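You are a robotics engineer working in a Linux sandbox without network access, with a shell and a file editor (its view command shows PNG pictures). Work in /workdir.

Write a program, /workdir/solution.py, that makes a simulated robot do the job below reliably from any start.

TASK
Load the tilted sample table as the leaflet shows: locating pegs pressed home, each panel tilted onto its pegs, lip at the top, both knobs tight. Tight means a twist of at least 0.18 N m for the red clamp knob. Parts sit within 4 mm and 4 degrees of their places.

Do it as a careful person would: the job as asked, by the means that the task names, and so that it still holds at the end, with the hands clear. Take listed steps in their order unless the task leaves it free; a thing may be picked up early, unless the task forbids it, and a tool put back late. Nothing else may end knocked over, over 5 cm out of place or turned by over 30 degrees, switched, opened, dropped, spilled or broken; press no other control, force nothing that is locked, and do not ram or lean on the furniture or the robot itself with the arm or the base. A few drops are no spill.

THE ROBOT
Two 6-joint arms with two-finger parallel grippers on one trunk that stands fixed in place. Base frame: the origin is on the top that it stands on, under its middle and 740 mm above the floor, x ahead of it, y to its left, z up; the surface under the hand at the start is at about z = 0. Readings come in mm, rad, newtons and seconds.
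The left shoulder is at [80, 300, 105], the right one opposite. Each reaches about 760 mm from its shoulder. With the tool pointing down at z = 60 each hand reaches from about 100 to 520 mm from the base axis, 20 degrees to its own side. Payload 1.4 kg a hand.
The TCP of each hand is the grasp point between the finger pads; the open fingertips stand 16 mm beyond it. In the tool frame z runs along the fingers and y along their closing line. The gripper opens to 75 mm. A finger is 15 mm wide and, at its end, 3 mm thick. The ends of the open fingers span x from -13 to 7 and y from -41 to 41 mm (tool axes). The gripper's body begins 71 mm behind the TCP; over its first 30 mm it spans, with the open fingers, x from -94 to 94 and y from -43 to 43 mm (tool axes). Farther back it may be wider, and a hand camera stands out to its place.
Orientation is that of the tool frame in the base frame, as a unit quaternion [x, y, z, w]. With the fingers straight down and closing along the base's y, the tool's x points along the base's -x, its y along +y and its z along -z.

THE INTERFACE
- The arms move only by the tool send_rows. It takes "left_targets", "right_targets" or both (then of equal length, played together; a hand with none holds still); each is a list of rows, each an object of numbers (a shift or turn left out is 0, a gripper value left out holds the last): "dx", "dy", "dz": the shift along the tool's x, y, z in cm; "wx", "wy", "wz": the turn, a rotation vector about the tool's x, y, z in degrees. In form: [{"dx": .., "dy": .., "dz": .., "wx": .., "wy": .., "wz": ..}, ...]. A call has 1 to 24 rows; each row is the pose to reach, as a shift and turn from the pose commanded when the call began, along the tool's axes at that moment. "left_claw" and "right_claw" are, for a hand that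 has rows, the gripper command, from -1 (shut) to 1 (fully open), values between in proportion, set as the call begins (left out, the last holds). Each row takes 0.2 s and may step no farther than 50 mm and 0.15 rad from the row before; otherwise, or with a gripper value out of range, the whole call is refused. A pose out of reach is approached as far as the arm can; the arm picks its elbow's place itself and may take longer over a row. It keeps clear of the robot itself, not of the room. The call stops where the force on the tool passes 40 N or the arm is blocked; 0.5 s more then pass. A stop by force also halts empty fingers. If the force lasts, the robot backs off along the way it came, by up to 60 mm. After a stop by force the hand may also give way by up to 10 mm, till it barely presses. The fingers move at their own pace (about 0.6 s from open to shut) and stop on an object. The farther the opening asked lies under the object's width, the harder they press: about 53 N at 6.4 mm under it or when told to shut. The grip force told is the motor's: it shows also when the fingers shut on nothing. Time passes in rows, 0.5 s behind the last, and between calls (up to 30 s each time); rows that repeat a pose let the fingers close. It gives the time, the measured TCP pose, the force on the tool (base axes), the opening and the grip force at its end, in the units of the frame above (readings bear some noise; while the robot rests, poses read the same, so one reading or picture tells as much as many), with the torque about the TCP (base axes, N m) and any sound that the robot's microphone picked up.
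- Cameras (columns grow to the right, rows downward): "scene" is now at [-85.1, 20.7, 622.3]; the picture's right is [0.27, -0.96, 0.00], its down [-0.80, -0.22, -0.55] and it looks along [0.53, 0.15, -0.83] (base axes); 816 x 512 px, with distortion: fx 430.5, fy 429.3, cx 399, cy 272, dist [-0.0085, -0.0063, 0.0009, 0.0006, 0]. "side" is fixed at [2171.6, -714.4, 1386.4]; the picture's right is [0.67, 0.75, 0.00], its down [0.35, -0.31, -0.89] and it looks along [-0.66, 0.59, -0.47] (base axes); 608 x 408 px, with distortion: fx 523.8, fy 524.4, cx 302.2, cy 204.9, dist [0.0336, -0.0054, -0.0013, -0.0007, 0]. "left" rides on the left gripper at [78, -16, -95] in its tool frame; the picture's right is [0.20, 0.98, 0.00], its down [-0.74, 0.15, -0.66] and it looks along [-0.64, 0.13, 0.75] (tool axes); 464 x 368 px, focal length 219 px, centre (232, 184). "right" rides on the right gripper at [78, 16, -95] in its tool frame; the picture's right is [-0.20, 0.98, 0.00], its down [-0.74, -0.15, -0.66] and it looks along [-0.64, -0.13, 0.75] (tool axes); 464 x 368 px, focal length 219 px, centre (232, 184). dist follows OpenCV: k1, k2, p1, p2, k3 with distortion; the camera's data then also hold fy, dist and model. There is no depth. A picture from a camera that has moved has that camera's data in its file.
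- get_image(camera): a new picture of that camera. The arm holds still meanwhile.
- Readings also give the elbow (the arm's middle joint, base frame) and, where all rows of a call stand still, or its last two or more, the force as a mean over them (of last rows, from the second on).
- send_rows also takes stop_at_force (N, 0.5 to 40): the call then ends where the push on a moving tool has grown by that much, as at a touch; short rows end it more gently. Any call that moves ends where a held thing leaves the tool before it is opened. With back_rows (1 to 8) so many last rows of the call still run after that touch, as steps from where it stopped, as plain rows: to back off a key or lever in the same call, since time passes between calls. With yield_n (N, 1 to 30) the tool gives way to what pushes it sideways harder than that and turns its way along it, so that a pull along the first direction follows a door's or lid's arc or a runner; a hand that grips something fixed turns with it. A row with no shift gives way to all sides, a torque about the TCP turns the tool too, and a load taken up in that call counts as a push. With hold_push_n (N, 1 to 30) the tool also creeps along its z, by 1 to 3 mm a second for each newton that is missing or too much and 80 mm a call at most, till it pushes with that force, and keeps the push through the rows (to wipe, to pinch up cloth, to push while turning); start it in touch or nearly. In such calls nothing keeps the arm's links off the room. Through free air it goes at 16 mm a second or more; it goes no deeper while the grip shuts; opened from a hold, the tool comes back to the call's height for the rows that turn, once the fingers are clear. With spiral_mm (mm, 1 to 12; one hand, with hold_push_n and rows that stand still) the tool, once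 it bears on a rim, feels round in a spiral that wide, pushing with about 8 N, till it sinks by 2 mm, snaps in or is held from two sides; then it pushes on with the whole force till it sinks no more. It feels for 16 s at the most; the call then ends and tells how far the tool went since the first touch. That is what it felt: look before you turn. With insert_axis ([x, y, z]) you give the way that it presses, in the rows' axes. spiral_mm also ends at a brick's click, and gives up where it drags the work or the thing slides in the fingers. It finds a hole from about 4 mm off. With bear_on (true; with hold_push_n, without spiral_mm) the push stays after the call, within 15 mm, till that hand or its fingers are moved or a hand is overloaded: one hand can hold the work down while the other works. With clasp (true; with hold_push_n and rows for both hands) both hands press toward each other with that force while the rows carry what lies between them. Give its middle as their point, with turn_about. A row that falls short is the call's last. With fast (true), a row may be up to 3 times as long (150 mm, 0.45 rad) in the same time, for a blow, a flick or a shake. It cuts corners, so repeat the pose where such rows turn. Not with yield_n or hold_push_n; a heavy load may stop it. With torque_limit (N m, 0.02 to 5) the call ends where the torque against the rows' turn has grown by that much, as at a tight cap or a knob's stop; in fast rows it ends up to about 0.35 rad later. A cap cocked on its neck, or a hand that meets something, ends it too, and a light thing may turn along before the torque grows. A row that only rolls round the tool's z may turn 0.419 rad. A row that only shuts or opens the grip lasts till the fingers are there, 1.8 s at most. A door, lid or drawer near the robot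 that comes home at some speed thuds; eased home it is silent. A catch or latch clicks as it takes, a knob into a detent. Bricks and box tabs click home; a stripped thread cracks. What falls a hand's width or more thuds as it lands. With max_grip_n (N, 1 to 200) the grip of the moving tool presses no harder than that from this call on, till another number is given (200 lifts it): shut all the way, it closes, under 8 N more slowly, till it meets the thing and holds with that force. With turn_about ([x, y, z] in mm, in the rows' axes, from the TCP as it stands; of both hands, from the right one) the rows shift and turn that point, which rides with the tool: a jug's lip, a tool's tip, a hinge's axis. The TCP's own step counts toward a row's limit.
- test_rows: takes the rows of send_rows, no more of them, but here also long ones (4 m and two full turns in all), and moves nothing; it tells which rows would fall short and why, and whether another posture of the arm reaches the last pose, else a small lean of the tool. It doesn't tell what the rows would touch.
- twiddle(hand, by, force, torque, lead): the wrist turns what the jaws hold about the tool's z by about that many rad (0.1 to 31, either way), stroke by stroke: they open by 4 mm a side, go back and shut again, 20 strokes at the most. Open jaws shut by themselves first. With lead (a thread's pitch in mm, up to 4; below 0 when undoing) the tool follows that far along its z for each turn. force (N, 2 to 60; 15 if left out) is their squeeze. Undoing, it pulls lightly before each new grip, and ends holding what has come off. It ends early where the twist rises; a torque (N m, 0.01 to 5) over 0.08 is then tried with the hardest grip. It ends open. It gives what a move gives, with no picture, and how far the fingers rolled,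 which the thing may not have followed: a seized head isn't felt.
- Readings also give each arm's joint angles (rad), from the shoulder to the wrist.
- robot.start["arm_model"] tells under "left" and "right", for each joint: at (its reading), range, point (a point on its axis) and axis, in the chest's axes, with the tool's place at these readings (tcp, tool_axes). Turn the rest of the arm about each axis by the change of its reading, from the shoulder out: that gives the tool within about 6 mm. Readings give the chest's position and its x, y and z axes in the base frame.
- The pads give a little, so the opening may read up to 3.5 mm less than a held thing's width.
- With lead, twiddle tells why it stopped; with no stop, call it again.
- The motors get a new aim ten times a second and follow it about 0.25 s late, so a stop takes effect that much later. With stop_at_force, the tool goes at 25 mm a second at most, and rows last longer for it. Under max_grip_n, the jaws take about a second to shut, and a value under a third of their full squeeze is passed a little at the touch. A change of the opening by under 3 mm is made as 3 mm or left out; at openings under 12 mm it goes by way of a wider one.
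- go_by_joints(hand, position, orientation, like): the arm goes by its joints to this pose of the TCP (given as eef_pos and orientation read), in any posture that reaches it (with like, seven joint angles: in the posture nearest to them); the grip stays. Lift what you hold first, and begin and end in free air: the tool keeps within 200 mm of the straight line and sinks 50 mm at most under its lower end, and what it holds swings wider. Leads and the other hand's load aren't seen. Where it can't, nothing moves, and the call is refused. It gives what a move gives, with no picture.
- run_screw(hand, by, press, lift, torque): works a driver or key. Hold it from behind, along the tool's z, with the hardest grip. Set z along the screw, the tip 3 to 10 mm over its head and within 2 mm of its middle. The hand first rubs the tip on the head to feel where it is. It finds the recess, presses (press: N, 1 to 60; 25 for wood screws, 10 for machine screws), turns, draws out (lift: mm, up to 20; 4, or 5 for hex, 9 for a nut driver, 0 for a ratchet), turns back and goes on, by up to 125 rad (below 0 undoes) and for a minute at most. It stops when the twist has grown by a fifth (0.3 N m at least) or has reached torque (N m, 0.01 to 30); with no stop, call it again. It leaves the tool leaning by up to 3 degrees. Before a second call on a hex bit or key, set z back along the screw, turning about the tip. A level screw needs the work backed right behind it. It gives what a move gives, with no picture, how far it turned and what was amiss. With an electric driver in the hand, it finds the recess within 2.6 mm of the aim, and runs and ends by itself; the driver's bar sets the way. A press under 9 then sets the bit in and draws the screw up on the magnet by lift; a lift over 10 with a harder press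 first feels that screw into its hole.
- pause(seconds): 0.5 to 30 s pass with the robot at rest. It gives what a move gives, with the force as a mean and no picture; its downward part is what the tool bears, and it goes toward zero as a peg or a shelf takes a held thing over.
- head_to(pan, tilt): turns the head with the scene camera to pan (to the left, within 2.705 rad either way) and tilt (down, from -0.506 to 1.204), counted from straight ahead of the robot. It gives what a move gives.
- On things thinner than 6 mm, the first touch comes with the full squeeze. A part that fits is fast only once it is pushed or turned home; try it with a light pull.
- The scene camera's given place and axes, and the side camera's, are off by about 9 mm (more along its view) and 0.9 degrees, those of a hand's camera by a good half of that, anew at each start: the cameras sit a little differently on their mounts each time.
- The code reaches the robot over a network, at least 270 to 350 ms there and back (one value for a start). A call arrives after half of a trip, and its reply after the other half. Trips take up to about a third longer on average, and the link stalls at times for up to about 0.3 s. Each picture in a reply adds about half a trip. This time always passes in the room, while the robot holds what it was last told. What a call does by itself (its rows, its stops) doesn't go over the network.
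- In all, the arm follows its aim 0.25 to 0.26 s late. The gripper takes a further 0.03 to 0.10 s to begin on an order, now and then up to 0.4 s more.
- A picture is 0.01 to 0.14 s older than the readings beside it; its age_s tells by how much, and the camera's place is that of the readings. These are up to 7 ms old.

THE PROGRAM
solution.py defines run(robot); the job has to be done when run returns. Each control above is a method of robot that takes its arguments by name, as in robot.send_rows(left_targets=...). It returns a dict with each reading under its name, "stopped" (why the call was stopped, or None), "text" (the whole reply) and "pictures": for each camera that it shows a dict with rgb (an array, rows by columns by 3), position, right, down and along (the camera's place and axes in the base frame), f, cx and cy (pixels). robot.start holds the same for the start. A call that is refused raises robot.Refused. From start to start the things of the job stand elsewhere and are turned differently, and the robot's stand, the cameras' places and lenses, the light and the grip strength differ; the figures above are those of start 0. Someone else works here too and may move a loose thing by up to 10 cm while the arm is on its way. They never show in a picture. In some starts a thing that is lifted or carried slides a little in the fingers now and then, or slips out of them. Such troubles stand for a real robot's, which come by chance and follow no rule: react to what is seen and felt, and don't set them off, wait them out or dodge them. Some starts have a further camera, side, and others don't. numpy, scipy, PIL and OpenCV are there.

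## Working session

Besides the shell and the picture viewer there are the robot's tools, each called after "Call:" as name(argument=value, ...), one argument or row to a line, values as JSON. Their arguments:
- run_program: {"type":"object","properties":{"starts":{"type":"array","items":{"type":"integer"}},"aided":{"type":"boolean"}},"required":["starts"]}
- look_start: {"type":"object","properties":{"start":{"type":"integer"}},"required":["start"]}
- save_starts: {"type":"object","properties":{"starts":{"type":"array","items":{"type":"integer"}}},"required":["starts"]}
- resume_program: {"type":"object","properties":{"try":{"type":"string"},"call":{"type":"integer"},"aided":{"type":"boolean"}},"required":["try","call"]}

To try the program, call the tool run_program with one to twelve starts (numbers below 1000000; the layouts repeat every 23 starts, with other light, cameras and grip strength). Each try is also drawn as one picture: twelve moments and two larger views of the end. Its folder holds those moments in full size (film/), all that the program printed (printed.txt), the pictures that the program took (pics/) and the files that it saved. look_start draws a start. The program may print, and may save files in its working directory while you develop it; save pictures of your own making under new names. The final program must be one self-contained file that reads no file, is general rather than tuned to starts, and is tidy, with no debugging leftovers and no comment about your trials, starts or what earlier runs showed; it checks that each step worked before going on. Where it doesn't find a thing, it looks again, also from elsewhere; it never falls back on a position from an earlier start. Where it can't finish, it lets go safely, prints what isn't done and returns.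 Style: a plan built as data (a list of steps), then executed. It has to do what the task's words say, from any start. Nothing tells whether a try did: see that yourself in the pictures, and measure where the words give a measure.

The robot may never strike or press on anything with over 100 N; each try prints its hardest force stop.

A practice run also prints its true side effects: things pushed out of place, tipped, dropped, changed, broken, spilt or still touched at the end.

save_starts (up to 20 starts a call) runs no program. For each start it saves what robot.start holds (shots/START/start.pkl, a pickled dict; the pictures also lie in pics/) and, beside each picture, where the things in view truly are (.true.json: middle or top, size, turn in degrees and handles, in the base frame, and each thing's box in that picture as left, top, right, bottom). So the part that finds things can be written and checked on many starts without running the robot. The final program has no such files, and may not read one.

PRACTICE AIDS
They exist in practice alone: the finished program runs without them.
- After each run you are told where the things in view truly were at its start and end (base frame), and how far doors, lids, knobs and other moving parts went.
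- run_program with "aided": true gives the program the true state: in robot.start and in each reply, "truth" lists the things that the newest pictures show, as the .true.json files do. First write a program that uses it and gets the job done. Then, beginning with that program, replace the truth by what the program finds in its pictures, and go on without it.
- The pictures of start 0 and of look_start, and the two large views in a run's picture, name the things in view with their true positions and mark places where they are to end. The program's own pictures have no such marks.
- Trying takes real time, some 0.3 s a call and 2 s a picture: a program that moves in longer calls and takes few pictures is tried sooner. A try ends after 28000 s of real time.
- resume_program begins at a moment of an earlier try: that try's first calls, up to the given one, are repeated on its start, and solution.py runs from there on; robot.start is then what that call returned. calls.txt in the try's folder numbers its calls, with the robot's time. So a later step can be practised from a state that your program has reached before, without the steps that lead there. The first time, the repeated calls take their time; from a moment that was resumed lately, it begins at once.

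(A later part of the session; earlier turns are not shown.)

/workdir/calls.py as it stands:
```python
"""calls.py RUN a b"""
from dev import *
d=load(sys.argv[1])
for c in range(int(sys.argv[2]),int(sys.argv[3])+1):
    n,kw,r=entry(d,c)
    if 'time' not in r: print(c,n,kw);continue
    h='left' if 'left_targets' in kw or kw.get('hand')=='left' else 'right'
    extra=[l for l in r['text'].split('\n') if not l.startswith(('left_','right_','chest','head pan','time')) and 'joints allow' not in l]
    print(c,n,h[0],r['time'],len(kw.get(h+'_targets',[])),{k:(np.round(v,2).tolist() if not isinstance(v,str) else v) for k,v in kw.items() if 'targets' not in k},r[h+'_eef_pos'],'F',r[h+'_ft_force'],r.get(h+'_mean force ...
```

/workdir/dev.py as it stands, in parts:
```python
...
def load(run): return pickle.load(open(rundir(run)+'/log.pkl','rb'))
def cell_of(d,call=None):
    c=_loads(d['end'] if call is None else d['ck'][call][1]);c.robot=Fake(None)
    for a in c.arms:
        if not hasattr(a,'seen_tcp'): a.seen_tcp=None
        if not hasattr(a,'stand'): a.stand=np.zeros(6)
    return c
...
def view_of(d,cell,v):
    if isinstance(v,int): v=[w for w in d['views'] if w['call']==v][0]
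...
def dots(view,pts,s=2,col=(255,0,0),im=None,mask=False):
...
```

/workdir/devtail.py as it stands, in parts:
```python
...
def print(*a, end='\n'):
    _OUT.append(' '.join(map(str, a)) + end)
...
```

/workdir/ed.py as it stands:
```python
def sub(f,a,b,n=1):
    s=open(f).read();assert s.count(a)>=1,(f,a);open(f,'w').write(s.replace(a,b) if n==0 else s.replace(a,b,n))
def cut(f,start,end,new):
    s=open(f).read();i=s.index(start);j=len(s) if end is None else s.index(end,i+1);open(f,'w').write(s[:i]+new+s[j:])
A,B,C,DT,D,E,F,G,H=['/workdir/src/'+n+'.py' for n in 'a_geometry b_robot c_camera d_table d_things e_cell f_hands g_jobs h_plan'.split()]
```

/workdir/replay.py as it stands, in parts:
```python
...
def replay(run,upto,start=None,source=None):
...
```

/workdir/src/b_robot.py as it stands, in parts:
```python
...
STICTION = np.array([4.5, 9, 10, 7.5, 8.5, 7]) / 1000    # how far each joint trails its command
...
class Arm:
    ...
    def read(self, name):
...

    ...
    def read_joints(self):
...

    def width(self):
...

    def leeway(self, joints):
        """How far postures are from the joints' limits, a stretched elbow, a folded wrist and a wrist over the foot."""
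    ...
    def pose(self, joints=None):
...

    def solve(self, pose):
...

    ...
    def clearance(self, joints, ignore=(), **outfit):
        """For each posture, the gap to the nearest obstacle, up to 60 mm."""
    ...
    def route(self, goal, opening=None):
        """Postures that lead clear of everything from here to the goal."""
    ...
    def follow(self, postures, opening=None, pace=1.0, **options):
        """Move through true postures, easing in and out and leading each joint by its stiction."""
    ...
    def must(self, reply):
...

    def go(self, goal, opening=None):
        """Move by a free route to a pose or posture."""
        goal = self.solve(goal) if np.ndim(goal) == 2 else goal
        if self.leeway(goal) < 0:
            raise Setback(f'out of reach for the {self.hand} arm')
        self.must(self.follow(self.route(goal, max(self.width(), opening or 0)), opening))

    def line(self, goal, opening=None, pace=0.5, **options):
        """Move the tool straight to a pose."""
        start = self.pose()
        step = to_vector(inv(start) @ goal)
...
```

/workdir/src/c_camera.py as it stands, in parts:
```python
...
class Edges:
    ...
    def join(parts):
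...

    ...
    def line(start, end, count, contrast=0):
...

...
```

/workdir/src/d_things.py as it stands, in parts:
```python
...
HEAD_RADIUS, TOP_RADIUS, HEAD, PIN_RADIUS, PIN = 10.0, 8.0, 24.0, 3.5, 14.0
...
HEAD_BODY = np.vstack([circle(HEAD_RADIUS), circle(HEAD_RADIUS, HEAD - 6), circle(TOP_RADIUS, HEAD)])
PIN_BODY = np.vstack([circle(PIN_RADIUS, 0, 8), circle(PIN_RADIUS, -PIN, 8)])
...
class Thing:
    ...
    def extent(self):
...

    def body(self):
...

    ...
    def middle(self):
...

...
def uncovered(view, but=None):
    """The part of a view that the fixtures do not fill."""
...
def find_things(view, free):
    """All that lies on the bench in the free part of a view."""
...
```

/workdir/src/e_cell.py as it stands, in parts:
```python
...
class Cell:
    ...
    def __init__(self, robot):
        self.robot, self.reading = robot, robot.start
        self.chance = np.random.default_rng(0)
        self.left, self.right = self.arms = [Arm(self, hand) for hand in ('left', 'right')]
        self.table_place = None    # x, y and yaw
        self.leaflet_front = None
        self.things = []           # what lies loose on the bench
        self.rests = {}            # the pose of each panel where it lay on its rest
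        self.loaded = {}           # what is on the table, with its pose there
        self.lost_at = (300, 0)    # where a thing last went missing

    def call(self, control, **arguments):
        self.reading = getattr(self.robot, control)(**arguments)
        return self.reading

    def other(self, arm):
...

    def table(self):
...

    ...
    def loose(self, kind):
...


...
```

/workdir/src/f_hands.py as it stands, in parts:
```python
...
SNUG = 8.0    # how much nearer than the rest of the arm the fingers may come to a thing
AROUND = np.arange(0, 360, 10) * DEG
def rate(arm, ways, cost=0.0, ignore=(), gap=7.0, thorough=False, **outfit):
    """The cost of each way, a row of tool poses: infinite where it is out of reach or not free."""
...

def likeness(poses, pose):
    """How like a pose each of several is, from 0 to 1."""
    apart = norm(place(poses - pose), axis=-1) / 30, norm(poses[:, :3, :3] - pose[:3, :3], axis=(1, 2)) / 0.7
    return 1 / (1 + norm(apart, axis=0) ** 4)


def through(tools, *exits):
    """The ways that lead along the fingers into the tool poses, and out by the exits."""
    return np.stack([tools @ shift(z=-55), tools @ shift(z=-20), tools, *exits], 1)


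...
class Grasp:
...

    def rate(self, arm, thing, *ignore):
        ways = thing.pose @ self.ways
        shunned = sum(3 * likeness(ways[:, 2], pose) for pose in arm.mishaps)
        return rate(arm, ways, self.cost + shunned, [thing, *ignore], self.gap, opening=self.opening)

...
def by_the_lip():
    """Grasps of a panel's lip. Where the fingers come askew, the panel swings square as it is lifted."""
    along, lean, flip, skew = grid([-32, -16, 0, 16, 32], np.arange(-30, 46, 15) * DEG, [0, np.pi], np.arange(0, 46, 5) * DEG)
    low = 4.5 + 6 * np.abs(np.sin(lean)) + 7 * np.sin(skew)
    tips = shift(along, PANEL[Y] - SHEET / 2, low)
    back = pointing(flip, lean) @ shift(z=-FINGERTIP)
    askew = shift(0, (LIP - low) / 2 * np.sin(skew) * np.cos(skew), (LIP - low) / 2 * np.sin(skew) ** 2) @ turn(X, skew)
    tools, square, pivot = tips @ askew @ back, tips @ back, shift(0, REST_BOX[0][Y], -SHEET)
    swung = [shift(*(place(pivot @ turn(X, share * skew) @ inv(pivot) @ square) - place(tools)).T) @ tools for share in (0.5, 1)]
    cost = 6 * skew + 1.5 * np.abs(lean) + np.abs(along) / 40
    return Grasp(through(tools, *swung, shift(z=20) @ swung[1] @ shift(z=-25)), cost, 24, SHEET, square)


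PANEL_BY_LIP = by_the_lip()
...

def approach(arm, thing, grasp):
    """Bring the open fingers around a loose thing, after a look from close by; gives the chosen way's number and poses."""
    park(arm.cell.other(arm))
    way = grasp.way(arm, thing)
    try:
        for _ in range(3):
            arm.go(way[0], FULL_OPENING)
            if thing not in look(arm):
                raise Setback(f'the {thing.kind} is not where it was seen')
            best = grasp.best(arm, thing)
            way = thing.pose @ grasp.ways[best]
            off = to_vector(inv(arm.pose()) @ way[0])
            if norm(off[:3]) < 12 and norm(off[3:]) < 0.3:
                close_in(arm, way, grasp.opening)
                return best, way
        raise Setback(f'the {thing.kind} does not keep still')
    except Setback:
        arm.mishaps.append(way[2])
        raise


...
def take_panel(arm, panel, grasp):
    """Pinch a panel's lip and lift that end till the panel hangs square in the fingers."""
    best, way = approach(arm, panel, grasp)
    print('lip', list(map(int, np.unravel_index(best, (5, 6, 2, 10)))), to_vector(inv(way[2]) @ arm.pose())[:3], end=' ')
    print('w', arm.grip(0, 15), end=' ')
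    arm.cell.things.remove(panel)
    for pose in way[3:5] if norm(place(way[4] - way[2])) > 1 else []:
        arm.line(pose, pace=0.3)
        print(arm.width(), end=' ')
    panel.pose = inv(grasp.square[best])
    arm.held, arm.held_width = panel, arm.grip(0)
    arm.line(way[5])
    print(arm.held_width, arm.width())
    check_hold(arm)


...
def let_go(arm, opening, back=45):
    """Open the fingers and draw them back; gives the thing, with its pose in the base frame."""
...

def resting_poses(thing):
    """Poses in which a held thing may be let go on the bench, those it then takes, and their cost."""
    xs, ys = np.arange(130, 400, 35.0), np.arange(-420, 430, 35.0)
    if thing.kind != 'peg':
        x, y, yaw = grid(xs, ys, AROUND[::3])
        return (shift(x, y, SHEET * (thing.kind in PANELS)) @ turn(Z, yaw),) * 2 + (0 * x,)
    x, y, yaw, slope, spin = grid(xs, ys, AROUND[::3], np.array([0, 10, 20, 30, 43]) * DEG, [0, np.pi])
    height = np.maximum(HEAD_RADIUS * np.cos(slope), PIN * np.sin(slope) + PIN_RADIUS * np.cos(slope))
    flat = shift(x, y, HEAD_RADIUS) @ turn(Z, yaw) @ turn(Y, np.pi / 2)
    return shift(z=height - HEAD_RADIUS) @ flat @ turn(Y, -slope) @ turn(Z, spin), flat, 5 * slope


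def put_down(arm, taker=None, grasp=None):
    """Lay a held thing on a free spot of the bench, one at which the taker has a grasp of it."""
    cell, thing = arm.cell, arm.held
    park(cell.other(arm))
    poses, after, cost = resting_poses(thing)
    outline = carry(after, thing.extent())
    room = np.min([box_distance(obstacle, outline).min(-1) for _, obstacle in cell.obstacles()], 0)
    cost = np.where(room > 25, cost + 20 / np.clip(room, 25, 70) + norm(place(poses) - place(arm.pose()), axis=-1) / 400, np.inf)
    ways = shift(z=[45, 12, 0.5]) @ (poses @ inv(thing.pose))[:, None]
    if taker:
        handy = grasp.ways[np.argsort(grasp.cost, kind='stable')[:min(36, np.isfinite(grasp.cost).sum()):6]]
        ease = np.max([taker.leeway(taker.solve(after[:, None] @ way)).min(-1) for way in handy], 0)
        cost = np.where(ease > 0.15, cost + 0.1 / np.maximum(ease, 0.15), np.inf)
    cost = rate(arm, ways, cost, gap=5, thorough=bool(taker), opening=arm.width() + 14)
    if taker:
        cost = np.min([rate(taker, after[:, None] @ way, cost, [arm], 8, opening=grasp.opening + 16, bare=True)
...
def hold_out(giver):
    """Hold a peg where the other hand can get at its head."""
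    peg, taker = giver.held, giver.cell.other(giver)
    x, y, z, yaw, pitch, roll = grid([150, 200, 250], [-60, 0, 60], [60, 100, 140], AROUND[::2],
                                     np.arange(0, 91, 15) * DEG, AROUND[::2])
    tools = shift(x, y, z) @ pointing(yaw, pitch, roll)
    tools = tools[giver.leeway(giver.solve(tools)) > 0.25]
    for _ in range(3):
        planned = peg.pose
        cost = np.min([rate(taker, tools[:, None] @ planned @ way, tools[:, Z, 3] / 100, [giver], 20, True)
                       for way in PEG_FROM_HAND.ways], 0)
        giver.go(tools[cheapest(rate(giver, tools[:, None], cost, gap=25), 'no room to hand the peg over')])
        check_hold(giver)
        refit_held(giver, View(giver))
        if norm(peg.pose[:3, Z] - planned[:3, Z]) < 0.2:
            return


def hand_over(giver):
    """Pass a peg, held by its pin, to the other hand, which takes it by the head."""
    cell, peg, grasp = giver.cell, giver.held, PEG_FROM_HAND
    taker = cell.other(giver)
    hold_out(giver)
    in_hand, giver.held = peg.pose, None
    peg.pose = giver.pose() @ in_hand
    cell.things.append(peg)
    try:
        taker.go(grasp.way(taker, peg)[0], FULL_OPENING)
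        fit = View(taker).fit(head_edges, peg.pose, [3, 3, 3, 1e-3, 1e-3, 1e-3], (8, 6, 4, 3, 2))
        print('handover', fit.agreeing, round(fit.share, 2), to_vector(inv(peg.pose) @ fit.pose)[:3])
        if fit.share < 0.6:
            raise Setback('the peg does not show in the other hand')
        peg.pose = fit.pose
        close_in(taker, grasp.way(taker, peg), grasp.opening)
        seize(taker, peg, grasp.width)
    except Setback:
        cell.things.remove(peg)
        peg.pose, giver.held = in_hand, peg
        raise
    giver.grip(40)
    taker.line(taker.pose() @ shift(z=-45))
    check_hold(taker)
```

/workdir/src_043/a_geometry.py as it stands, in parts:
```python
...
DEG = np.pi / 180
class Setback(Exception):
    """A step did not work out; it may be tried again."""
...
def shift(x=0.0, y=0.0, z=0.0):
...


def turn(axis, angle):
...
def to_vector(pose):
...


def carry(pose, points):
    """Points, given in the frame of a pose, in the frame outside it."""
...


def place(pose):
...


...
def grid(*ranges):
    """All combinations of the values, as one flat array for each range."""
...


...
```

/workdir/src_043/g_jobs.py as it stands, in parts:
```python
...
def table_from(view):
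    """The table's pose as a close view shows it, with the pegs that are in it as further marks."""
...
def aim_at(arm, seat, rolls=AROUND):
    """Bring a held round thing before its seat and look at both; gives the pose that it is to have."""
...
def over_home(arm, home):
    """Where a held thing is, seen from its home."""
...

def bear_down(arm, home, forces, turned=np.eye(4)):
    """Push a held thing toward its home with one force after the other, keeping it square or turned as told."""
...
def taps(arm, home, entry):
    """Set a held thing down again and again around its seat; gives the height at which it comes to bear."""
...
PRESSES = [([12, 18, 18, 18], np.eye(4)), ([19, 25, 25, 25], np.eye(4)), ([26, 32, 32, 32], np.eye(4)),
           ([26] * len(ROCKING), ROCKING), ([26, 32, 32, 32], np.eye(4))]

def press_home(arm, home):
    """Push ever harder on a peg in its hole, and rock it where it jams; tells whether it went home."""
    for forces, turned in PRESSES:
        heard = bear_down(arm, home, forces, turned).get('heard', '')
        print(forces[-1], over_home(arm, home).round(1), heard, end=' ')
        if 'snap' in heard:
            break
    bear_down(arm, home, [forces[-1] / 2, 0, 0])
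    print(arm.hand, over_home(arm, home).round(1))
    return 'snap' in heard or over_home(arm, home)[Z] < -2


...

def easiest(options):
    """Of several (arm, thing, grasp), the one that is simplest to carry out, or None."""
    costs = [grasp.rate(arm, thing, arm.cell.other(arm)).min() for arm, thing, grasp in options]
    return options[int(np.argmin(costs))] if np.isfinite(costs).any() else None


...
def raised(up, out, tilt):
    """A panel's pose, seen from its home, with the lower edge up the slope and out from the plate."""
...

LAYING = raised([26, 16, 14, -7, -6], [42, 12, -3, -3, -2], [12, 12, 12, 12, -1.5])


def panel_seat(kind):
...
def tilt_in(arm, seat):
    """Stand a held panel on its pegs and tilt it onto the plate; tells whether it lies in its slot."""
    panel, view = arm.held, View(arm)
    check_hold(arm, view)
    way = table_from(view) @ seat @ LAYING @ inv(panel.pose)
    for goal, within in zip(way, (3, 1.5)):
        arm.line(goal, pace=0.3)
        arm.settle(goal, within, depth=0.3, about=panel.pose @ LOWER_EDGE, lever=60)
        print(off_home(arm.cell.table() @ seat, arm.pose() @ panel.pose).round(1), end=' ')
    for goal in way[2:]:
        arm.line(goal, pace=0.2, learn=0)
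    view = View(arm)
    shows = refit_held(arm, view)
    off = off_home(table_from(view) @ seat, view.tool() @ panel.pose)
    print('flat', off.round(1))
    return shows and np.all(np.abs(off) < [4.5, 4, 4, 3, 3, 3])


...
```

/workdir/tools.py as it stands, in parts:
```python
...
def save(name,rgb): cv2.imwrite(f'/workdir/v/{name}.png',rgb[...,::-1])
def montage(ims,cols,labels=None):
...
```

```bash
cd /workdir && export OMP_NUM_THREADS=1 && cat > t32.py <<'E'
from dev import *
d=load('43_27')
for k,(t,b) in sorted(d['ck'].items()):
    c=cell_of(d,k);print(k,t,c.left.aim-c.left.read_joints())
for k,(n,kw,r) in enumerate(d['log']):
    if 'time' in r and 'left_targets' in kw:
        extra=[l for l in r['text'].split('\n') if not l.startswith(('left_','right_','chest','head pan','time','stops so')) and 'joints allow' not in l]
        if extra: print(k,r['stopped'],extra)
E
python3 t32.py | cut -c1-400; python3 calls.py 43_27 305 313 | cut -c1-250
```

```text
0 study the table with the left hand [0. 0. 0. 0. 0. 0.]
19 survey the left of the bench [ 0.01 -0.01 -0.01  0.01  0.01  0.01]
30 study the table with the right hand [-0.    0.01  0.01 -0.01 -0.01  0.01]
49 survey the right of the bench [-0.   -0.   -0.01  0.01  0.   -0.01]
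66 press peg 6 home [-0.   -0.   -0.    0.01  0.   -0.01]
83 press peg 5 home [-0.   -0.   -0.    0.01  0.   -0.01]
118 press peg 4 home [-0.   -0.01 -0.01  0.02 -0.01 -0.01]
279 press peg 3 home [ 0.01 -0.   -0.01  0.01  0.01 -0.  ]
312 press peg 2 home [ 0.   -0.   -0.04  0.12 -0.01  0.  ]
309 stopped in row 4 (left hand): the arm was blocked; the commanded pose is now the measured one ['stopped in row 4 (left hand): the arm was blocked; the commanded pose is now the measured one']
305 send_rows l 636.5 4 {} [374.5, 184.9, 92.9] F [-15.6, 1.6, 9.3] [-16.74, 1.86, 8.98] w 18.5 ['stops so far: 1, the hardest at 40 N']
306 send_rows l 638.1 4 {} [376.2, 184.1, 93.0] F [-19.4, 0.9, 15.6] [-20.2, 1.72, 14.75] w 18.5 ['stops so far: 1, the hardest at 40 N']
307 send_rows l 639.8 4 {} [391.6, 181.9, 92.1] F [-20.0, 0.8, 19.2] [-20.29, 0.58, 19.48] w 18.3 ['stops so far: 1, the hardest at 40 N']
308 send_rows l 642.4 9 {} [391.8, 181.6, 92.9] F [-19.8, 2.4, 15.2]  w 18.3 ['stops so far: 1, the hardest at 40 N']
309 send_rows l 644.3 4 {} [369.2, 189.6, 95.3] F [-1.7, 0.8, 0.2] [-28.51, 1.1, 18.01] w 18.3 ['stops so far: 2, the hardest at 40 N', 'stopped in row 4 (left hand): the arm was blocked; the commanded pose is now the measured one']
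310 send_rows l 646.4 6 {} [386.7, 182.4, 91.3] F [4.7, -1.5, 3.6]  w 18.3 ['stops so far: 2, the hardest at 40 N']
311 send_rows l 648.0 3 {'max_grip_n': 200, 'left_claw': 0.17} [390.4, 181.0, 91.6] F [3.5, -1.6, 2.3] [3.53, -1.64, 2.05] w 44.4 ['stops so far: 2, the hardest at 40 N']
312 send_rows l 649.9 5 {} [395.7, 172.0, 129.8] F [3.6, -2.6, -0.3]  w 44.4 ['stops so far: 2, the hardest at 40 N']
313 send_rows l 653.4 13 {} [230.6, 431.6, 242.2] F [0.6, 1.6, 0.1]  w 44.4 ['stops so far: 2, the hardest at 40 N']
```

```bash
cd /workdir && for s in 15 20; do grep -A8 "black panel onto its pegs call" runs/043_start$s/out.txt | cut -c1-420; done; grep -h "^lip" runs/04[0-3]_*/out.txt | sed -E 's/^lip (\[[^]]*\]).*w ([0-9. ]*)held ([0-9]+ [0-9.]+ \[[^]]*\]).*/\1 \2 \3/' | awk '{print}' | cut -c1-100 | sort -k2,2 | awk '$2=="0," || $2=="4," || $2=="5,"' | head -40
```

```text
--- tilt the black panel onto its pegs call 310 t 628.8 real 791
lip [2, 5, 1, 0] [3.07 0.2  1.78] w 1.6 1.4 1.4
SLIP? 12.3 held 346 0.98 [ -2.6   1.3 -15.1   0.2 -17.4   0.1] held 338 0.94 [-0.1  0.3 -2.5 -0.1 -0.9  0. ] table 67 0.8 [-1.  -0.5 -0.9] [ 2.9 18.4 39.3 11.4 -0.2  0.6] [ 2.9 10.5 10.1 11.6 -0.3  0.4] held 346 0.95 [-2.2  1.4 -0.   0.1 -0.  -0.9] table 33 0.43 [-0.3 -0.3  0. ] flat [-8.1  5.9  8.4 -0.5  0.5 -2.3]
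held 335 0.93 [ 0.9 -0.4  0.  -0.1  0.  -0. ] table 71 0.79 [-0.8  0.5 -0.4] [ 2.4 20.9 39.9 11.7 -0.1  0.3] [-0.5 15.4 11.2 12.6  0.2 -0.4] held 343 0.96 [-0.2  0.2  0.1  0.   0.  -0.1] table 32 0.44 [-2.3 -1.7 -0.9] flat [-5.4  4.4  8.5 -0.5  0.5 -1.4]
held 336 0.94 [-0.4  0.   0.  -0.  -0.  -0. ] table 72 0.8 [-0.5  0.8 -0.2] [ 0.9 25.8 42.1 12.6 -0.1 -0.6] [ 0.7 14.  10.9 12.5  0.1 -0.1] held 341 0.94 [ 0.2  0.3  0.   0.   0.  -0.4] table 33 0.45 [-0.1 -0.1 -0.8] flat [-6.1  4.6 10.5 -0.9  0.8 -1.7]
held 336 0.94 [-0.4 -0.   0.   0.  -0.   0. ] table 69 0.8 [-0.7  0.3 -0.1] [-0.5 25.9 43.2 12.6  0.3 -1. ] [ 0.6 14.1 11.  12.5  0.1 -0.3] held 332 0.92 [ 0.6 -0.2  0.1 -0.   0.   0.1] table 29 0.4 [ 0.1  0.3 -0.6] flat [-6.2  4.8  9.8 -0.5  0.9 -1.5]
Setback in "tilt the black panel onto its pegs": the black panel does not go into its slot.
While freeing the right hand: no free spot for the black.
NOT DONE tilt the black panel onto its pegs
--- tilt the black panel onto its pegs call 365 t 725.5 real 909
lip [2, 5, 1, 2] [-1.29 -0.96 -0.81] w 2.2 2.2 1.9 1.3 1.3
SLIP? 10.02 held 340 0.99 [ -4.4   3.5 -12.5   0.5 -16.5   0.3] held 331 0.95 [-0.7  0.2 -2.7 -0.  -1.   0. ] table 54 0.68 [-0.7 -0.2  1.8] [ 1.8 24.5 42.5 12.1 -0.3 -0.5] [ 0.3 15.3 13.3 11.9  0.4 -0.3] held 320 0.92 [ 0.4 -0.   0.2 -0.1  0.1 -0.1] table 33 0.48 [-0.1 -0.7  0.2] flat [-3.5  2.9 10.7 -0.6  1.2 -1. ]
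held 333 0.97 [ 4.4 -1.1 -0.1  0.1  0.  -0.1] table 59 0.77 [-0.5  0.7  2.1] [ 1.2 27.4 43.1 12.5 -0.4 -0.1] [-0.9 16.5 13.  12.   0.7 -0.2] held 296 0.86 [-2.1  0.4  0.1 -0.  -0.   0.1] table 29 0.45 [-0.4 -1.1  0.7] flat [-4.6  2.9  9.1 -0.7  0.5 -0.8]
held 332 0.96 [ 0.6 -0.  -0.   0.   0.  -0.2] table 58 0.75 [-0.2  0.6  2.5] [ 0.3 25.8 45.6 11.8 -0.2  0.1] [-0.3 15.4 15.6 11.4  0.3  0.1] held 319 0.93 [-1.1 -0.1  0.1 -0.  -0.   0.5] table 29 0.45 [-0.5 -0.7  0.8] flat [-4.   3.3 10.  -1.   0.5 -0.5]
held 320 0.94 [ 0.8 -0.1 -0.   0.   0.   0. ] table 55 0.75 [0.1 0.5 2.2] [ 0.2 26.7 43.  12.2 -0.5 -0.3] [ 0.  16.6 15.3 12.   0.1 -0.2] held 312 0.91 [ 0.3  0.2  0.1  0.   0.1 -0.3] table 29 0.45 [-0.2 -0.6  0.8] flat [-3.8  3.5 10.1 -0.5  1.  -1.5]
Setback in "tilt the black panel onto its pegs": the black panel does not go into its slot.
While freeing the right hand: no free spot for the black.
NOT DONE tilt the black panel onto its pegs
```

```bash
cd /workdir && export OMP_NUM_THREADS=1 && python3 - <<'E'
import glob,re,collections
R=collections.defaultdict(list)
for f in sorted(glob.glob('runs/0[34]*/out.txt')):
    s=open(f).read()
    for m in re.finditer(r'lip \[(\d), (\d), (\d), (\d)\][^\n]*\n(?:SLIP\? [\d.]+ )?held \d+ [\d.]+ \[([^]]*)\]',s):
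        v=[float(x) for x in m.group(5).split()];R[int(m.group(2)),int(m.group(3))].append((int(m.group(1)),int(m.group(4)),v[2],v[4]))
for k in sorted(R): print(k,len(R[k]),R[k][:8])
E
python3 - <<'E'
import sys;sys.path.insert(0,'/workdir')
from ed import *
sub(F,"np.arange(-30, 46, 15) * DEG, [0, np.pi], np.arange(0, 46, 5) * DEG)","np.arange(-30, 31, 15) * DEG, [0, np.pi], np.arange(0, 46, 5) * DEG)")
sub(F,"(5, 6, 2, 10)","(5, 5, 2, 10)")
E
cat > t33.py <<'E'
from dev import *
for f in sorted(glob.glob('runs/04[13]_*')):
    run=f[6:8]+'_'+f.split('start')[1];d=load(run)
    for k,(t,_) in sorted(d['ck'].items()):
        if 'black' not in t: continue
        cell=cell_of(d,k);kind='black'
        for a in cell.arms: a.mishaps=[]
        ways = (cell.table() @ panel_seat(kind) @ np.array([*LAYING[:2], np.eye(4)]))[None] @ PANEL_BY_LIP.square[:, None]
        grasps = {arm: replace(PANEL_BY_LIP, cost=rate(arm, ways, PANEL_BY_LIP.cost, [cell.other(arm)], 5, True, opening=24)) for arm in cell.arms}
        p=cell.loose(kind)[0];o=[]
        for arm in cell.arms:
            for g in (grasps[arm],PANEL_BY_LIP):
                c=g.rate(arm,p,cell.other(arm));o.append(f'{np.isfinite(c).sum()}:{c.min():.1f}'+(''.join(map(str,np.unravel_index(c.argmin(),(5,5,2,10)))).join('()') if np.isfinite(c.min()) else ''))
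        print(run,cell.table_place[:2].round(),place(p.pose)[:2].round(),round(np.degrees(np.arctan2(p.pose[1,1],p.pose[0,1]))),o)
E
python3 t33.py
```

```text
(1, 1) 3 [(2, 0, 0.3, 0.3), (0, 1, 0.8, 0.4), (2, 1, 4.6, 0.2)]
(2, 0) 12 [(1, 1, 1.6, 0.2), (2, 1, 1.8, -0.2), (2, 0, -0.6, -0.1), (2, 2, 1.0, -0.4), (2, 0, -0.5, 0.1), (1, 1, 2.5, 0.2), (2, 1, 4.1, -0.1), (4, 0, 1.1, 0.0)]
(2, 1) 6 [(2, 3, 4.4, 0.0), (2, 2, 0.6, 0.2), (2, 6, 0.3, 0.7), (3, 5, -2.0, 0.1), (2, 1, 2.7, -0.0), (2, 0, -0.1, 0.1)]
(3, 0) 6 [(1, 1, 1.3, -0.5), (2, 0, 2.5, -0.3), (2, 0, 2.2, -0.3), (2, 0, 2.5, 0.2), (2, 0, 2.0, -0.6), (2, 0, 2.8, 0.1)]
(3, 1) 5 [(2, 5, -0.7, 0.6), (2, 6, -4.2, -0.7), (1, 4, -1.9, -0.4), (2, 3, 1.6, 0.3), (2, 0, 2.1, 0.2)]
(4, 1) 7 [(2, 4, -4.2, 0.3), (2, 2, 2.5, -0.6), (2, 5, -2.2, 0.1), (2, 3, 6.1, 0.3), (0, 2, 3.7, 0.2), (2, 6, 1.1, -0.4), (2, 3, 2.8, 0.1)]
(5, 1) 2 [(2, 0, -15.1, -17.4), (2, 2, -12.5, -16.5)]
41_11 [341. 103.] [ 551. -146.] -16 ['0:inf', '0:inf', '30:4.2(2414)', '30:2.6(2002)']
41_5 [376. 153.] [ 488. -113.] -7 ['0:inf', '0:inf', '26:3.7(2412)', '28:1.5(2000)']
43_13 [376. 152.] [ 528. -111.] 11 ['0:inf', '0:inf', '26:4.6(2414)', '22:3.1(2104)']
43_15 [378. 154.] [ 560. -139.] -28 ['0:inf', '0:inf', '30:4.2(2413)', '30:3.0(2413)']
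43_17 [380. 146.] [ 509. -188.] 1 ['0:inf', '0:inf', '30:4.1(2413)', '30:2.4(2203)']
43_18 [335. 100.] [ 583. -151.] 17 ['0:inf', '0:inf', '22:5.7(2318)', '27:4.6(2218)']
43_20 [373. 100.] [ 586. -134.] -25 ['0:inf', '0:inf', '27:4.7(2415)', '27:3.8(2415)']
43_21 [390. 144.] [ 541. -146.] 22 ['0:inf', '0:inf', '24:5.3(2416)', '7:3.6(3215)']
43_24 [388. 152.] [ 548. -135.] 33 ['0:inf', '0:inf', '1:8.9(1419)', '3:4.0(3215)']
43_29 [346.  99.] [ 518. -211.] 31 ['0:inf', '0:inf', '22:5.3(1314)', '9:2.6(2213)']
43_32 [381.  53.] [ 499. -205.] -1 ['0:inf', '0:inf', '11:3.9(2413)', '21:2.3(2203)']
43_35 [388.  50.] [ 524. -286.] -180 ['0:inf', '0:inf', '6:3.1(3210)', '24:0.6(2210)']
```

```bash
cd /workdir && export OMP_NUM_THREADS=1 && python3 - <<'E'
from ed import *
sub(B,'''        self.must(self.follow(self.route(goal, max(self.width(), opening or 0)), opening))
''','''        self.must(self.follow(self.route(goal, max(self.width(), opening or 0)), opening))
        if np.abs(self.aim - self.read_joints()).max() > 0.035:    # a stop may leave the robot's command off the one kept here
            self.aim = self.read_joints() + self.heading * STICTION
            self.must(self.follow([goal]))
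''')
sub(E,'''        self.lost_at = (300, 0)    # where a thing last went missing
''','''        self.lost_at = (300, 0)    # where a thing last went missing
        self.snaps = 0             # how often a peg has been heard to snap home
''')
sub(E,'''        self.reading = getattr(self.robot, control)(**arguments)
''','''        self.reading = getattr(self.robot, control)(**arguments)
        self.snaps += 'snap' in self.reading.get('heard', '')
''')
cut(G,'def press_home','def easiest','''def press_home(arm, home, snaps):
    """Push ever harder on a peg in its hole, and rock it where it jams; tells whether it snapped home."""
    for forces, turned in PRESSES:
        bear_down(arm, home, forces, turned)
        print(forces[-1], over_home(arm, home).round(1), arm.cell.snaps, end=' ')
        if arm.cell.snaps > snaps or norm(over_home(arm, home)[:2]) > 7:
            break
    bear_down(arm, home, [forces[-1] / 2, 0, 0])
    print(arm.hand, over_home(arm, home).round(1))
    return arm.cell.snaps > snaps


def press_peg(arm, name, seat):
    for _ in range(2):
        home, snaps = aim_at(arm, seat), arm.cell.snaps
        if any(height < PIN - 5.5 for height in taps(arm, home, PIN)) and press_home(arm, home, snaps):
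            let_go(arm, 44)
            arm.cell.loaded[name] = Thing('peg', seat)
            return
        arm.line(home @ shift(z=45) @ inv(arm.held.pose), learn=0)
    raise Setback(f'{name} did not go home')


''')
sub(F,'''    def rate(self, arm, thing, *ignore):
        ways = thing.pose @ self.ways
        shunned = sum(3 * likeness(ways[:, 2], pose) for pose in arm.mishaps)
        return rate(arm, ways, self.cost + shunned,''','''    def rate(self, arm, thing, *ignore):
        ways = thing.pose @ self.ways
        return rate(arm, ways, self.cost + shunned(arm, ways[:, 2]),''')
cut(F,'def likeness','def through','''def shunned(arm, poses):
    """An extra cost for tool poses that are like those of earlier mishaps."""
    cost = 0
    for pose in arm.mishaps:
        apart = norm(place(poses - pose), axis=-1) / 30, norm(poses[:, :3, :3] - pose[:3, :3], axis=(1, 2)) / 0.7
        cost += 3 / (1 + norm(apart, axis=0) ** 4)
    return cost


''')
sub(F,"way, tools[:, Z, 3] / 100, [giver], 20, True)","way, tools[:, Z, 3] / 100 + shunned(giver, tools), [giver], 20, True)")
sub(F,'''        cell.things.remove(peg)
        peg.pose, giver.held = in_hand, peg
''','''        cell.things.remove(peg)
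        giver.mishaps.append(giver.pose())
        peg.pose, giver.held = in_hand, peg
''')
cut(F,'def resting_poses','def put_down','''def resting_poses(thing):
    """Poses in which a held thing may be let go on the bench, those it then takes, and their cost."""
    if thing.kind == 'peg':
        tilts = [turn(Y, (90 - slope) * DEG) @ turn(Z, spin) for slope in (0, 10, 20, 30, 43) for spin in (0, np.pi)]
    else:
        tilts = [np.eye(4)] + [turn(axis, side * 13 * DEG) for axis in (X, Y) for side in (-1, 1)]
    tilts = shift(z=-carry(np.array(tilts), thing.extent())[..., Z].min(-1)) @ tilts
    x, y, yaw, k = grid(np.arange(130, 400, 35.0), np.arange(-420, 430, 35.0), AROUND[::3], range(len(tilts)))
    spots = shift(x, y) @ turn(Z, yaw)
    return spots @ tilts[k], spots @ tilts[0], 5 * norm(tilts[k, :3, Z] - tilts[0, :3, Z], axis=-1)


''')
sub(F,"cost = np.where(room > 25, cost + 20 / np.clip(room, 25, 70) + norm(place(poses) - place(arm.pose()), axis=-1) / 400, np.inf)",
"cost = np.where(room > 10, cost + 20 / np.clip(room, 10, 70) + 2 * (room < 25), np.inf)\n    cost += norm(place(poses) - place(arm.pose()), axis=-1) / 400")
sub(G,'''LAYING = raised([26, 16, 14, -7, -6], [42, 12, -3, -3, -2], [12, 12, 12, 12, -1.5])
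''','''LAYING = raised([26, 16, 14, -7, -6], [42, 12, -3, -3, -2], [12, 12, 12, 12, -1.5])
IN_THE_CLEAR = np.array([*LAYING[:2], np.eye(4)])
''')
sub(G,"panel_seat(kind) @ np.array([*LAYING[:2], np.eye(4)]))","panel_seat(kind) @ IN_THE_CLEAR)")
sub(G,'''    way = table_from(view) @ seat @ LAYING @ inv(panel.pose)
''','''    if arm.clearance(arm.solve(arm.cell.table() @ seat @ inv(panel.pose)), snug=SNUG, bare=True).min() < -2:
        raise Setback(f'the {panel.kind} panel has shifted too far in the fingers')
    way = table_from(view) @ seat @ LAYING @ inv(panel.pose)
''')
sub(G,"IN_THE_CLEAR = np.array([*LAYING[:2], np.eye(4)])\n","")
sub(G,"panel_seat(kind) @ IN_THE_CLEAR)","panel_seat(kind) @ np.array([*LAYING[:2], np.eye(4)]))")
sub('dev.py',"    for a in c.arms:\n        if not hasattr","    c.snaps=getattr(c,'snaps',0)\n    for a in c.arms:\n        if not hasattr")
E
cat > t34.py <<'E'
from dev import *
import time
for run in ('43_15','43_20'):
    d=load(run);c=cell_of(d);arm=c.right;p=arm.held
    print(arm.clearance(arm.solve(c.table() @ panel_seat('black') @ inv(p.pose)), snug=SNUG, bare=True))
    class Stop(Exception): pass
    def go(g,o=None): raise Stop(g)
    arm.go=go;c.left.go=lambda *a:None;t=time.time()
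    try: put_down(arm)
    except Stop as e: print(to_vector(e.args[0]@p.pose),time.time()-t)
    except Setback as e: print(e)
E
python3 t34.py; sed -n '/peg 5 home call/,$p' runs/043_start31/out.txt | cut -c1-200 | head -40; ls runs/043_start31
```

```text
[-24.77]
[ 270.   -420.     59.32    0.36   -0.      3.12] 1.5123519897460938
[-24.26]
[ 270.   -420.     59.32   -0.3    -0.08   -2.6 ] 1.1874394416809082
--- press peg 5 home call 97 t 224.4 real 308
Setback in "press peg 5 home": the right arm was stopped: stopped in row 7 (right hand): the held thing left the tool; the commanded pose is now the measured one.
While freeing the right hand: the peg slipped from the right hand.
Setback in "press peg 5 home": the peg is not where it was seen.
put peg [ 337. -397.   11.]
held 26 0.84 [ 0.6 -1.  -0.2  0.   0.2 -0. ] handover 45 0.94 [-0.99 -0.02 -3.72]
held 17 1.0 [ 0.1  0.   0.1 -0.  -0.   0. ] table 172 0.86 [ 2.1  0.9 -0.7] 0: 3.3 0.4 10.9 > 10.9; 1: 0.1 -0.3 7.8 > 2.9; 18 [ 0.8  0.2 -3.8] snap left [-0.5  0.5 -3. ]
--- press peg 4 home call 207 t 465.0 real 583
put peg [265. -58.  10.]
held 25 0.83 [ 0.5 -0.9 -0.6  0.   0.1 -0. ] handover 46 0.96 [-0.99 -0.15 -3.77]
held 15 0.88 [-0.3 -0.  -0.3 -0.  -0.1  0. ] table 126 0.84 [ 1.7  1.2 -1.7] 0: 0.3 0.2 8.3 > 7.1; 18 [0.2 0.2 1.8]  25 [ 0.5  0.9 -3.7] snap left [ 0.6 -0.2 -2. ]
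--- press peg 3 home call 281 t 631.5 real 791
Setback in "press peg 3 home": the right hand cannot get at the peg.
Setback in "press peg 3 home": the right hand cannot get at the peg.
Setback in "press peg 3 home": the peg is not where it was seen.
Setback in "press peg 3 home": the peg is not where it was seen.
Setback in "press peg 3 home": the peg is not where it was seen.
Setback in "press peg 3 home": the right hand cannot get at the peg.
Setback in "press peg 3 home": the peg is not where it was seen.
Setback in "press peg 3 home": the peg is not where it was seen.
NOT DONE press peg 3 home
setbacks: ['"press peg 5 home": the right arm was stopped: stopped in row 7 (right', 'ng the right hand: the peg slipped from the right hand.', '"press peg 5 home": the peg is not where it was seen.',
calls.txt
film
film.png
log.pkl
out.txt
pics
printed.txt
solution.py
```

```bash
cd /workdir && export OMP_NUM_THREADS=1 && cat > t35.py <<'E'
from dev import *
run=sys.argv[1];d=load(run);a,b=int(sys.argv[2]),int(sys.argv[3]);k0=max(k for k in d['ck'] if k<=a);c=cell_of(d,k0)
print([(t.kind,t.middle().round().tolist(),round(np.degrees(np.arctan2(t.pose[1,2],t.pose[0,2])))) for t in c.things if t.kind in('peg','block','knob')])
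ims=[];lab=[]
for v in d['views']:
    if a<=v['call']<=b:
        w=view_of(d,c,v);found=find_things(w,uncovered(w));im=w.raw.copy()
        for t in found:
            if t.kind=='peg': im=dots(w,carry(t.pose,np.vstack([HEAD_BODY[::2],PIN_BODY])),1,im=im)
            else: im=dots(w,t.body(),1,im=im,col=(0,255,255))
        ims.append(im[:280]);lab.append(f"{v['call']}{v['hand'][0]}")
        print(v['call'],[(t.kind[:2],t.middle().round().astype(int).tolist()) for t in found if t.kind in ('peg','knob')])
save('a',montage(ims[:20],4,lab))
E
python3 t35.py 43_31 282 400
```

```text
[('peg', [140.0, -172.0, 9.0], 123), ('block', [321.0, -219.0, 19.0], 3), ('knob', [449.0, -340.0, 19.0], 168), ('knob', [545.0, -396.0, 18.0], 137), ('peg', [388.0, -265.0, 9.0], 65)]
284 [('pe', [138, -171, 11]), ('pe', [387, -266, 9])]
286 [('pe', [138, -172, 11])]
288 [('kn', [448, -341, 19]), ('kn', [543, -397, 18]), ('pe', [138, -170, 11])]
290 [('pe', [138, -172, 11])]
292 []
294 []
296 [('kn', [448, -340, 18]), ('kn', [542, -396, 18])]
298 [('kn', [543, -399, 18]), ('pe', [139, -172, 10])]
300 [('pe', [138, -173, 12])]
302 [('pe', [138, -173, 12])]
304 [('pe', [137, -171, 11])]
307 [('pe', [138, -171, 11]), ('pe', [388, -267, 9])]
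309 [('pe', [138, -172, 11])]
311 [('kn', [448, -341, 19]), ('kn', [544, -397, 18]), ('pe', [138, -170, 11]), ('pe', [392, -265, 9])]
313 [('pe', [138, -171, 11])]
315 []
317 []
319 [('kn', [448, -340, 18]), ('kn', [542, -397, 18])]
321 [('kn', [542, -399, 18]), ('pe', [138, -172, 11])]
323 [('pe', [137, -171, 11])]
326 [('pe', [137, -172, 12])]
328 [('pe', [137, -172, 12]), ('pe', [178, -222, 10])]
332 [('pe', [139, -172, 12])]
335 [('pe', [137, -171, 13])]
340 [('pe', [139, -172, 10])]
344 [('kn', [449, -341, 19]), ('kn', [544, -397, 19]), ('pe', [387, -266, 10])]
346 [('kn', [449, -341, 19]), ('kn', [544, -398, 19]), ('pe', [387, -266, 10])]
348 [('kn', [449, -340, 18]), ('kn', [544, -397, 18]), ('pe', [386, -266, 10])]
350 [('kn', [447, -341, 18]), ('kn', [543, -397, 18]), ('pe', [138, -170, 11]), ('pe', [386, -267, 10])]
352 [('kn', [448, -339, 19]), ('kn', [543, -396, 18]), ('pe', [386, -265, 10])]
354 [('kn', [448, -339, 19]), ('kn', [543, -396, 18]), ('pe', [387, -266, 9])]
356 []
358 []
360 [('pe', [137, -171, 12]), ('pe', [178, -222, 10])]
364 [('pe', [139, -173, 12])]
367 [('pe', [137, -170, 13])]
```

View /workdir/v/a.png

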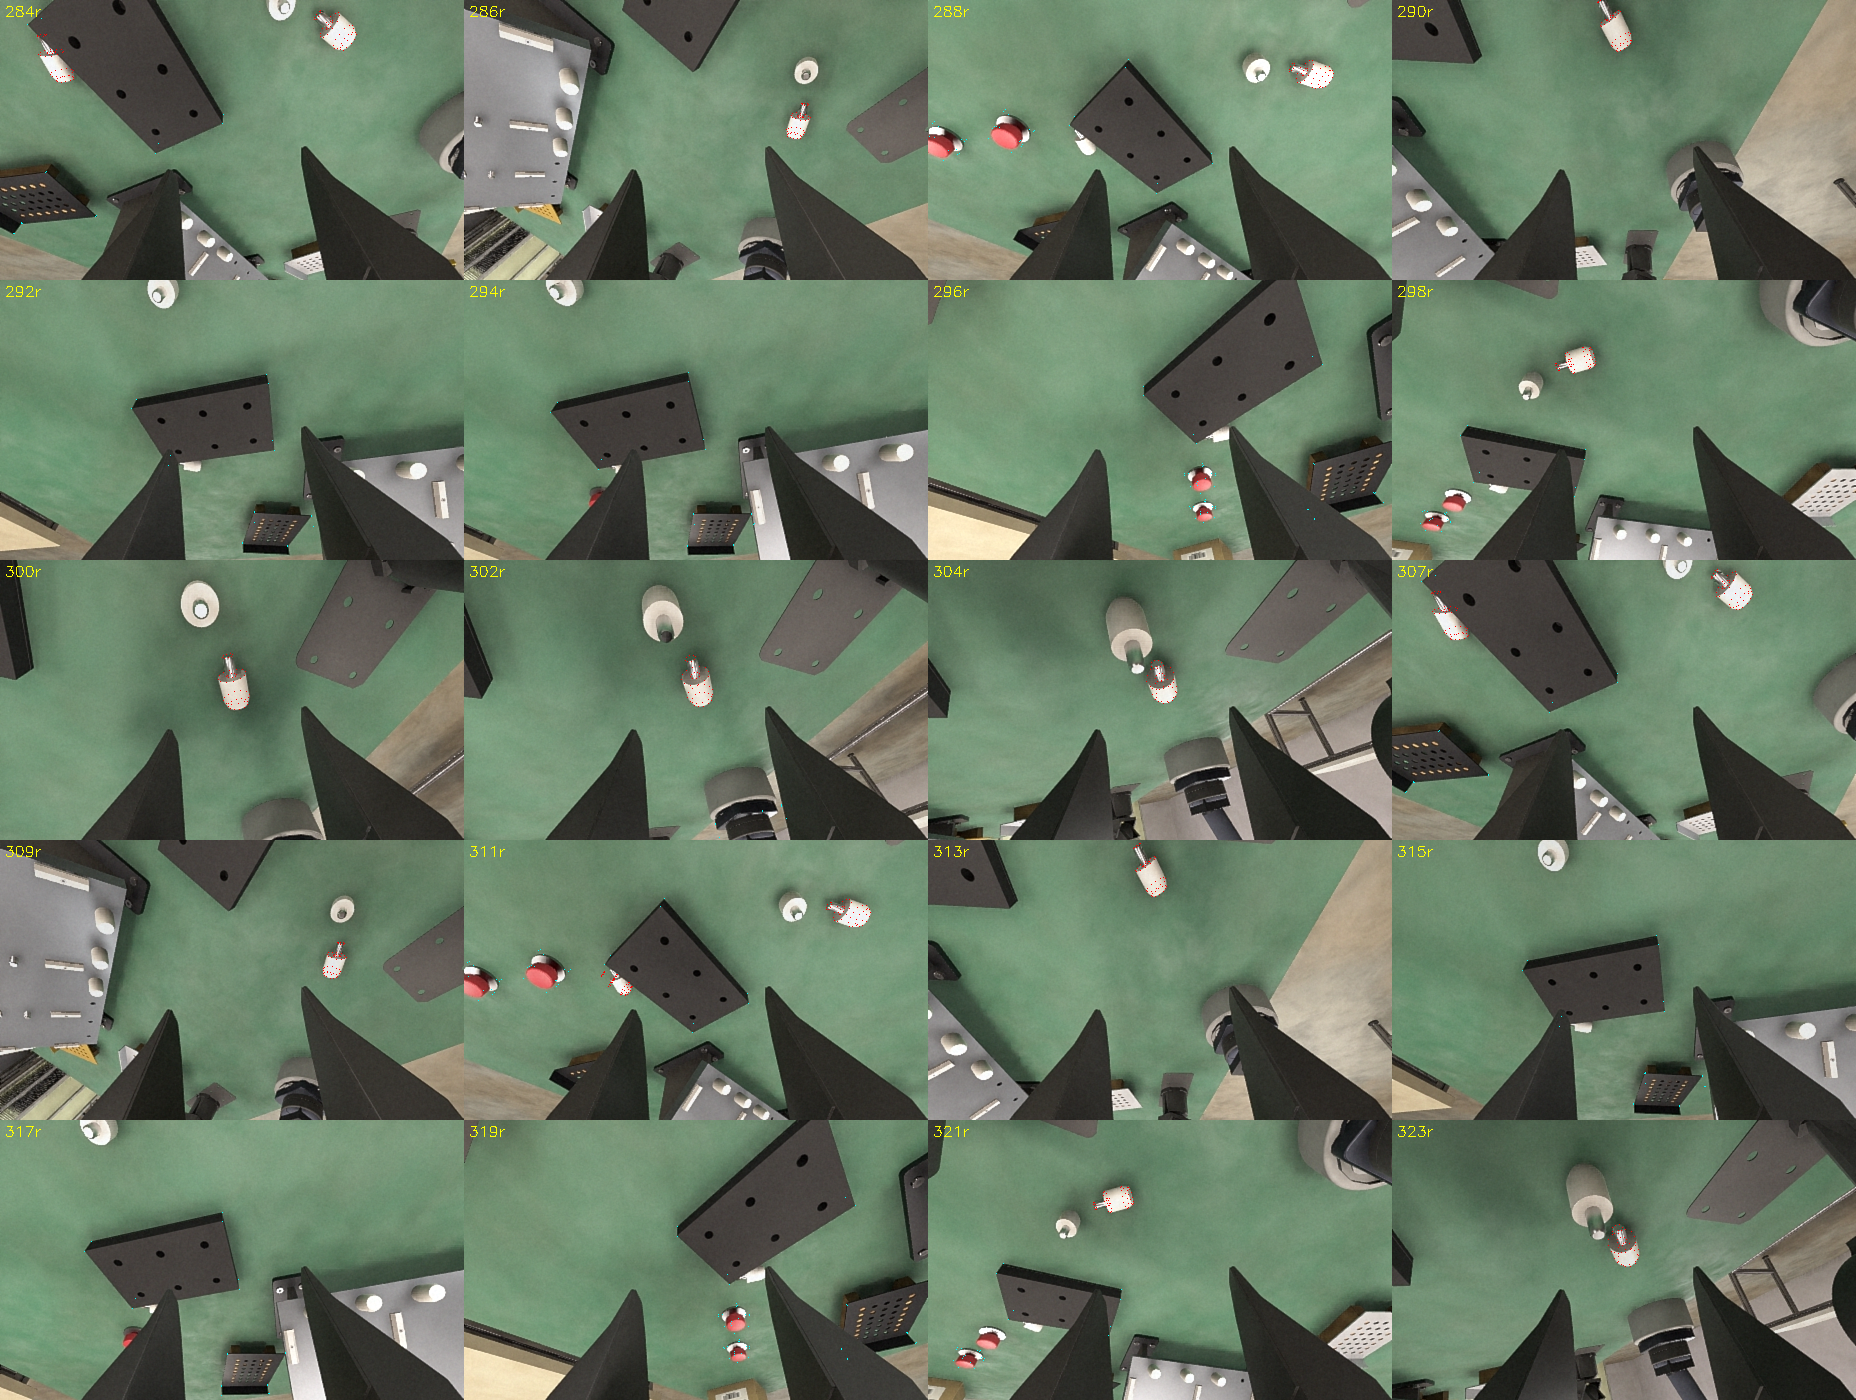

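```bash
cd /workdir && ls runs | sed 's/_start.*//' | uniq -c | tail -14 | tr '\n' ' '; echo; for r in runs/0[2-4]*; do [ -f $r/log.pkl ] && python3 - $r <<'E'
import sys,re
r=sys.argv[1];s=open(r+'/calls.txt').read() if False else ''
try: o=open(r+'/out.txt').read()
except: sys.exit()
L=[l[:150] for l in o.split('\n') if ('slipped' in l or 'left the tool' in l) and not l.startswith('setbacks')]
if L: print(r,L)
E
done; cat runs/043_start32/printed.txt | head -20
```

```text
      1 030       1 031       1 032       1 033       1 034       1 035       1 036       1 037       1 038       1 039       3 040      12 041       1 042      12 043 
runs/039_start0 ['table 40 0.66 [-0.1  0.9  1.1] (0.02 -0.04) (-0.03 0.03) (-0.02 -0.02) (-0.03 -0.02) (0.05 0.06) (0.02 0.07) (-0.01 0.03) (-0.00 0.01) (0.03 0.03) (0.', 'table 37 0.65 [-1.4  1.4 -0.6] Setback in "tighten the left knob": the left arm was stopped: stopped in row 14 (left hand): the held thing left the to', 'table 36 0.57 [-0.1  1.3  0.6] Setback in "tighten the left knob": the left arm was stopped: stopped in row 4 (left hand): the held thing left the too', 'table 41 0.69 [0.2 1.2 0.3] Setback in "tighten the left knob": the left arm was stopped: stopped in row 14 (left hand): the held thing left the tool;']
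runs/043_start31 ['Setback in "press peg 5 home": the right arm was stopped: stopped in row 7 (right hand): the held thing left the tool; the commanded pose is now the m', 'While freeing the right hand: the peg slipped from the right hand.']
runs/043_start32 ['Setback in "start the right knob": the knob slipped from the right hand.']
setbacks: ['"start the right knob": the knob is not where it was seen.', '"start the right knob": the knob slipped from the right hand.'] DONE

calls 595 pictures 82 cpu 62.5
```

```bash
cd /workdir && export OMP_NUM_THREADS=1 && cat > t36.py <<'E'
from replay import *
import dev
from dev import *
for call in (299,300,301,302,303):
    ns,c0,fr=replay('43_31',call)
    if 'approach' not in fr: print(call,list(fr));continue
    g=fr['approach']['grasp'];name=[k for k,v in ns.items() if v is g]
    a=fr['approach']['arm'];t=fr['approach']['thing'];ways=t.pose@g.ways;j=a.solve(ways);lee=a.leeway(j).min(-1);ok=lee>0
    gaps=a.clearance(j[ok].reshape(-1,6),[t],snug=8,opening=g.opening).reshape(ok.sum(),-1).min(-1)
    print(call,name,t.middle().round(1),ok.sum(),[(round(float(x),3),round(float(y),1)) for x,y in sorted(zip(lee[ok],gaps),key=lambda p:-p[1])[:6]])
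print([(t.kind,t.middle().round()) for t in c0.things])
E
python3 t36.py
```

```text
299 ['PEG_BY_SIDE'] [ 139.3 -172.3    9.2] 57 [(0.152, 7.5), (0.2, 7.3), (0.235, 7.2), (0.169, 7.2), (0.301, 7.1), (0.254, 7.0)]
300 ['PEG_BY_SIDE'] [ 138.  -172.6   11.6] 57 [(0.223, 7.6), (0.295, 7.4), (0.252, 7.4), (0.232, 7.3), (0.223, 6.9), (0.091, 6.8)]
301 ['PEG_BY_SIDE'] [ 138.  -172.6   11.6] 57 [(0.223, 7.6), (0.295, 7.4), (0.252, 7.4), (0.232, 7.3), (0.223, 6.9), (0.091, 6.8)]
302 ['PEG_BY_SIDE'] [ 137.8 -171.9   10.6] 57 [(0.225, 7.2), (0.236, 7.1), (0.179, 6.7), (0.227, 6.7), (0.253, 6.5), (0.299, 6.4)]
303 ['PEG_BY_SIDE'] [ 137.8 -171.9   10.6] 57 [(0.225, 7.2), (0.236, 7.1), (0.179, 6.7), (0.227, 6.7), (0.253, 6.5), (0.299, 6.4)]
[('silver', array([239., 297.,  27.])), ('gold', array([475., 446.,  32.])), ('peg', array([ 138., -172.,   11.])), ('block', array([ 320., -219.,   19.])), ('knob', array([ 449., -340.,   19.])), ('knob', array([ 545., -396.,   18.])), ('peg', array([ 388., -265.,    9.])), ('black', array([-55.,  91.,  27.]))]
```

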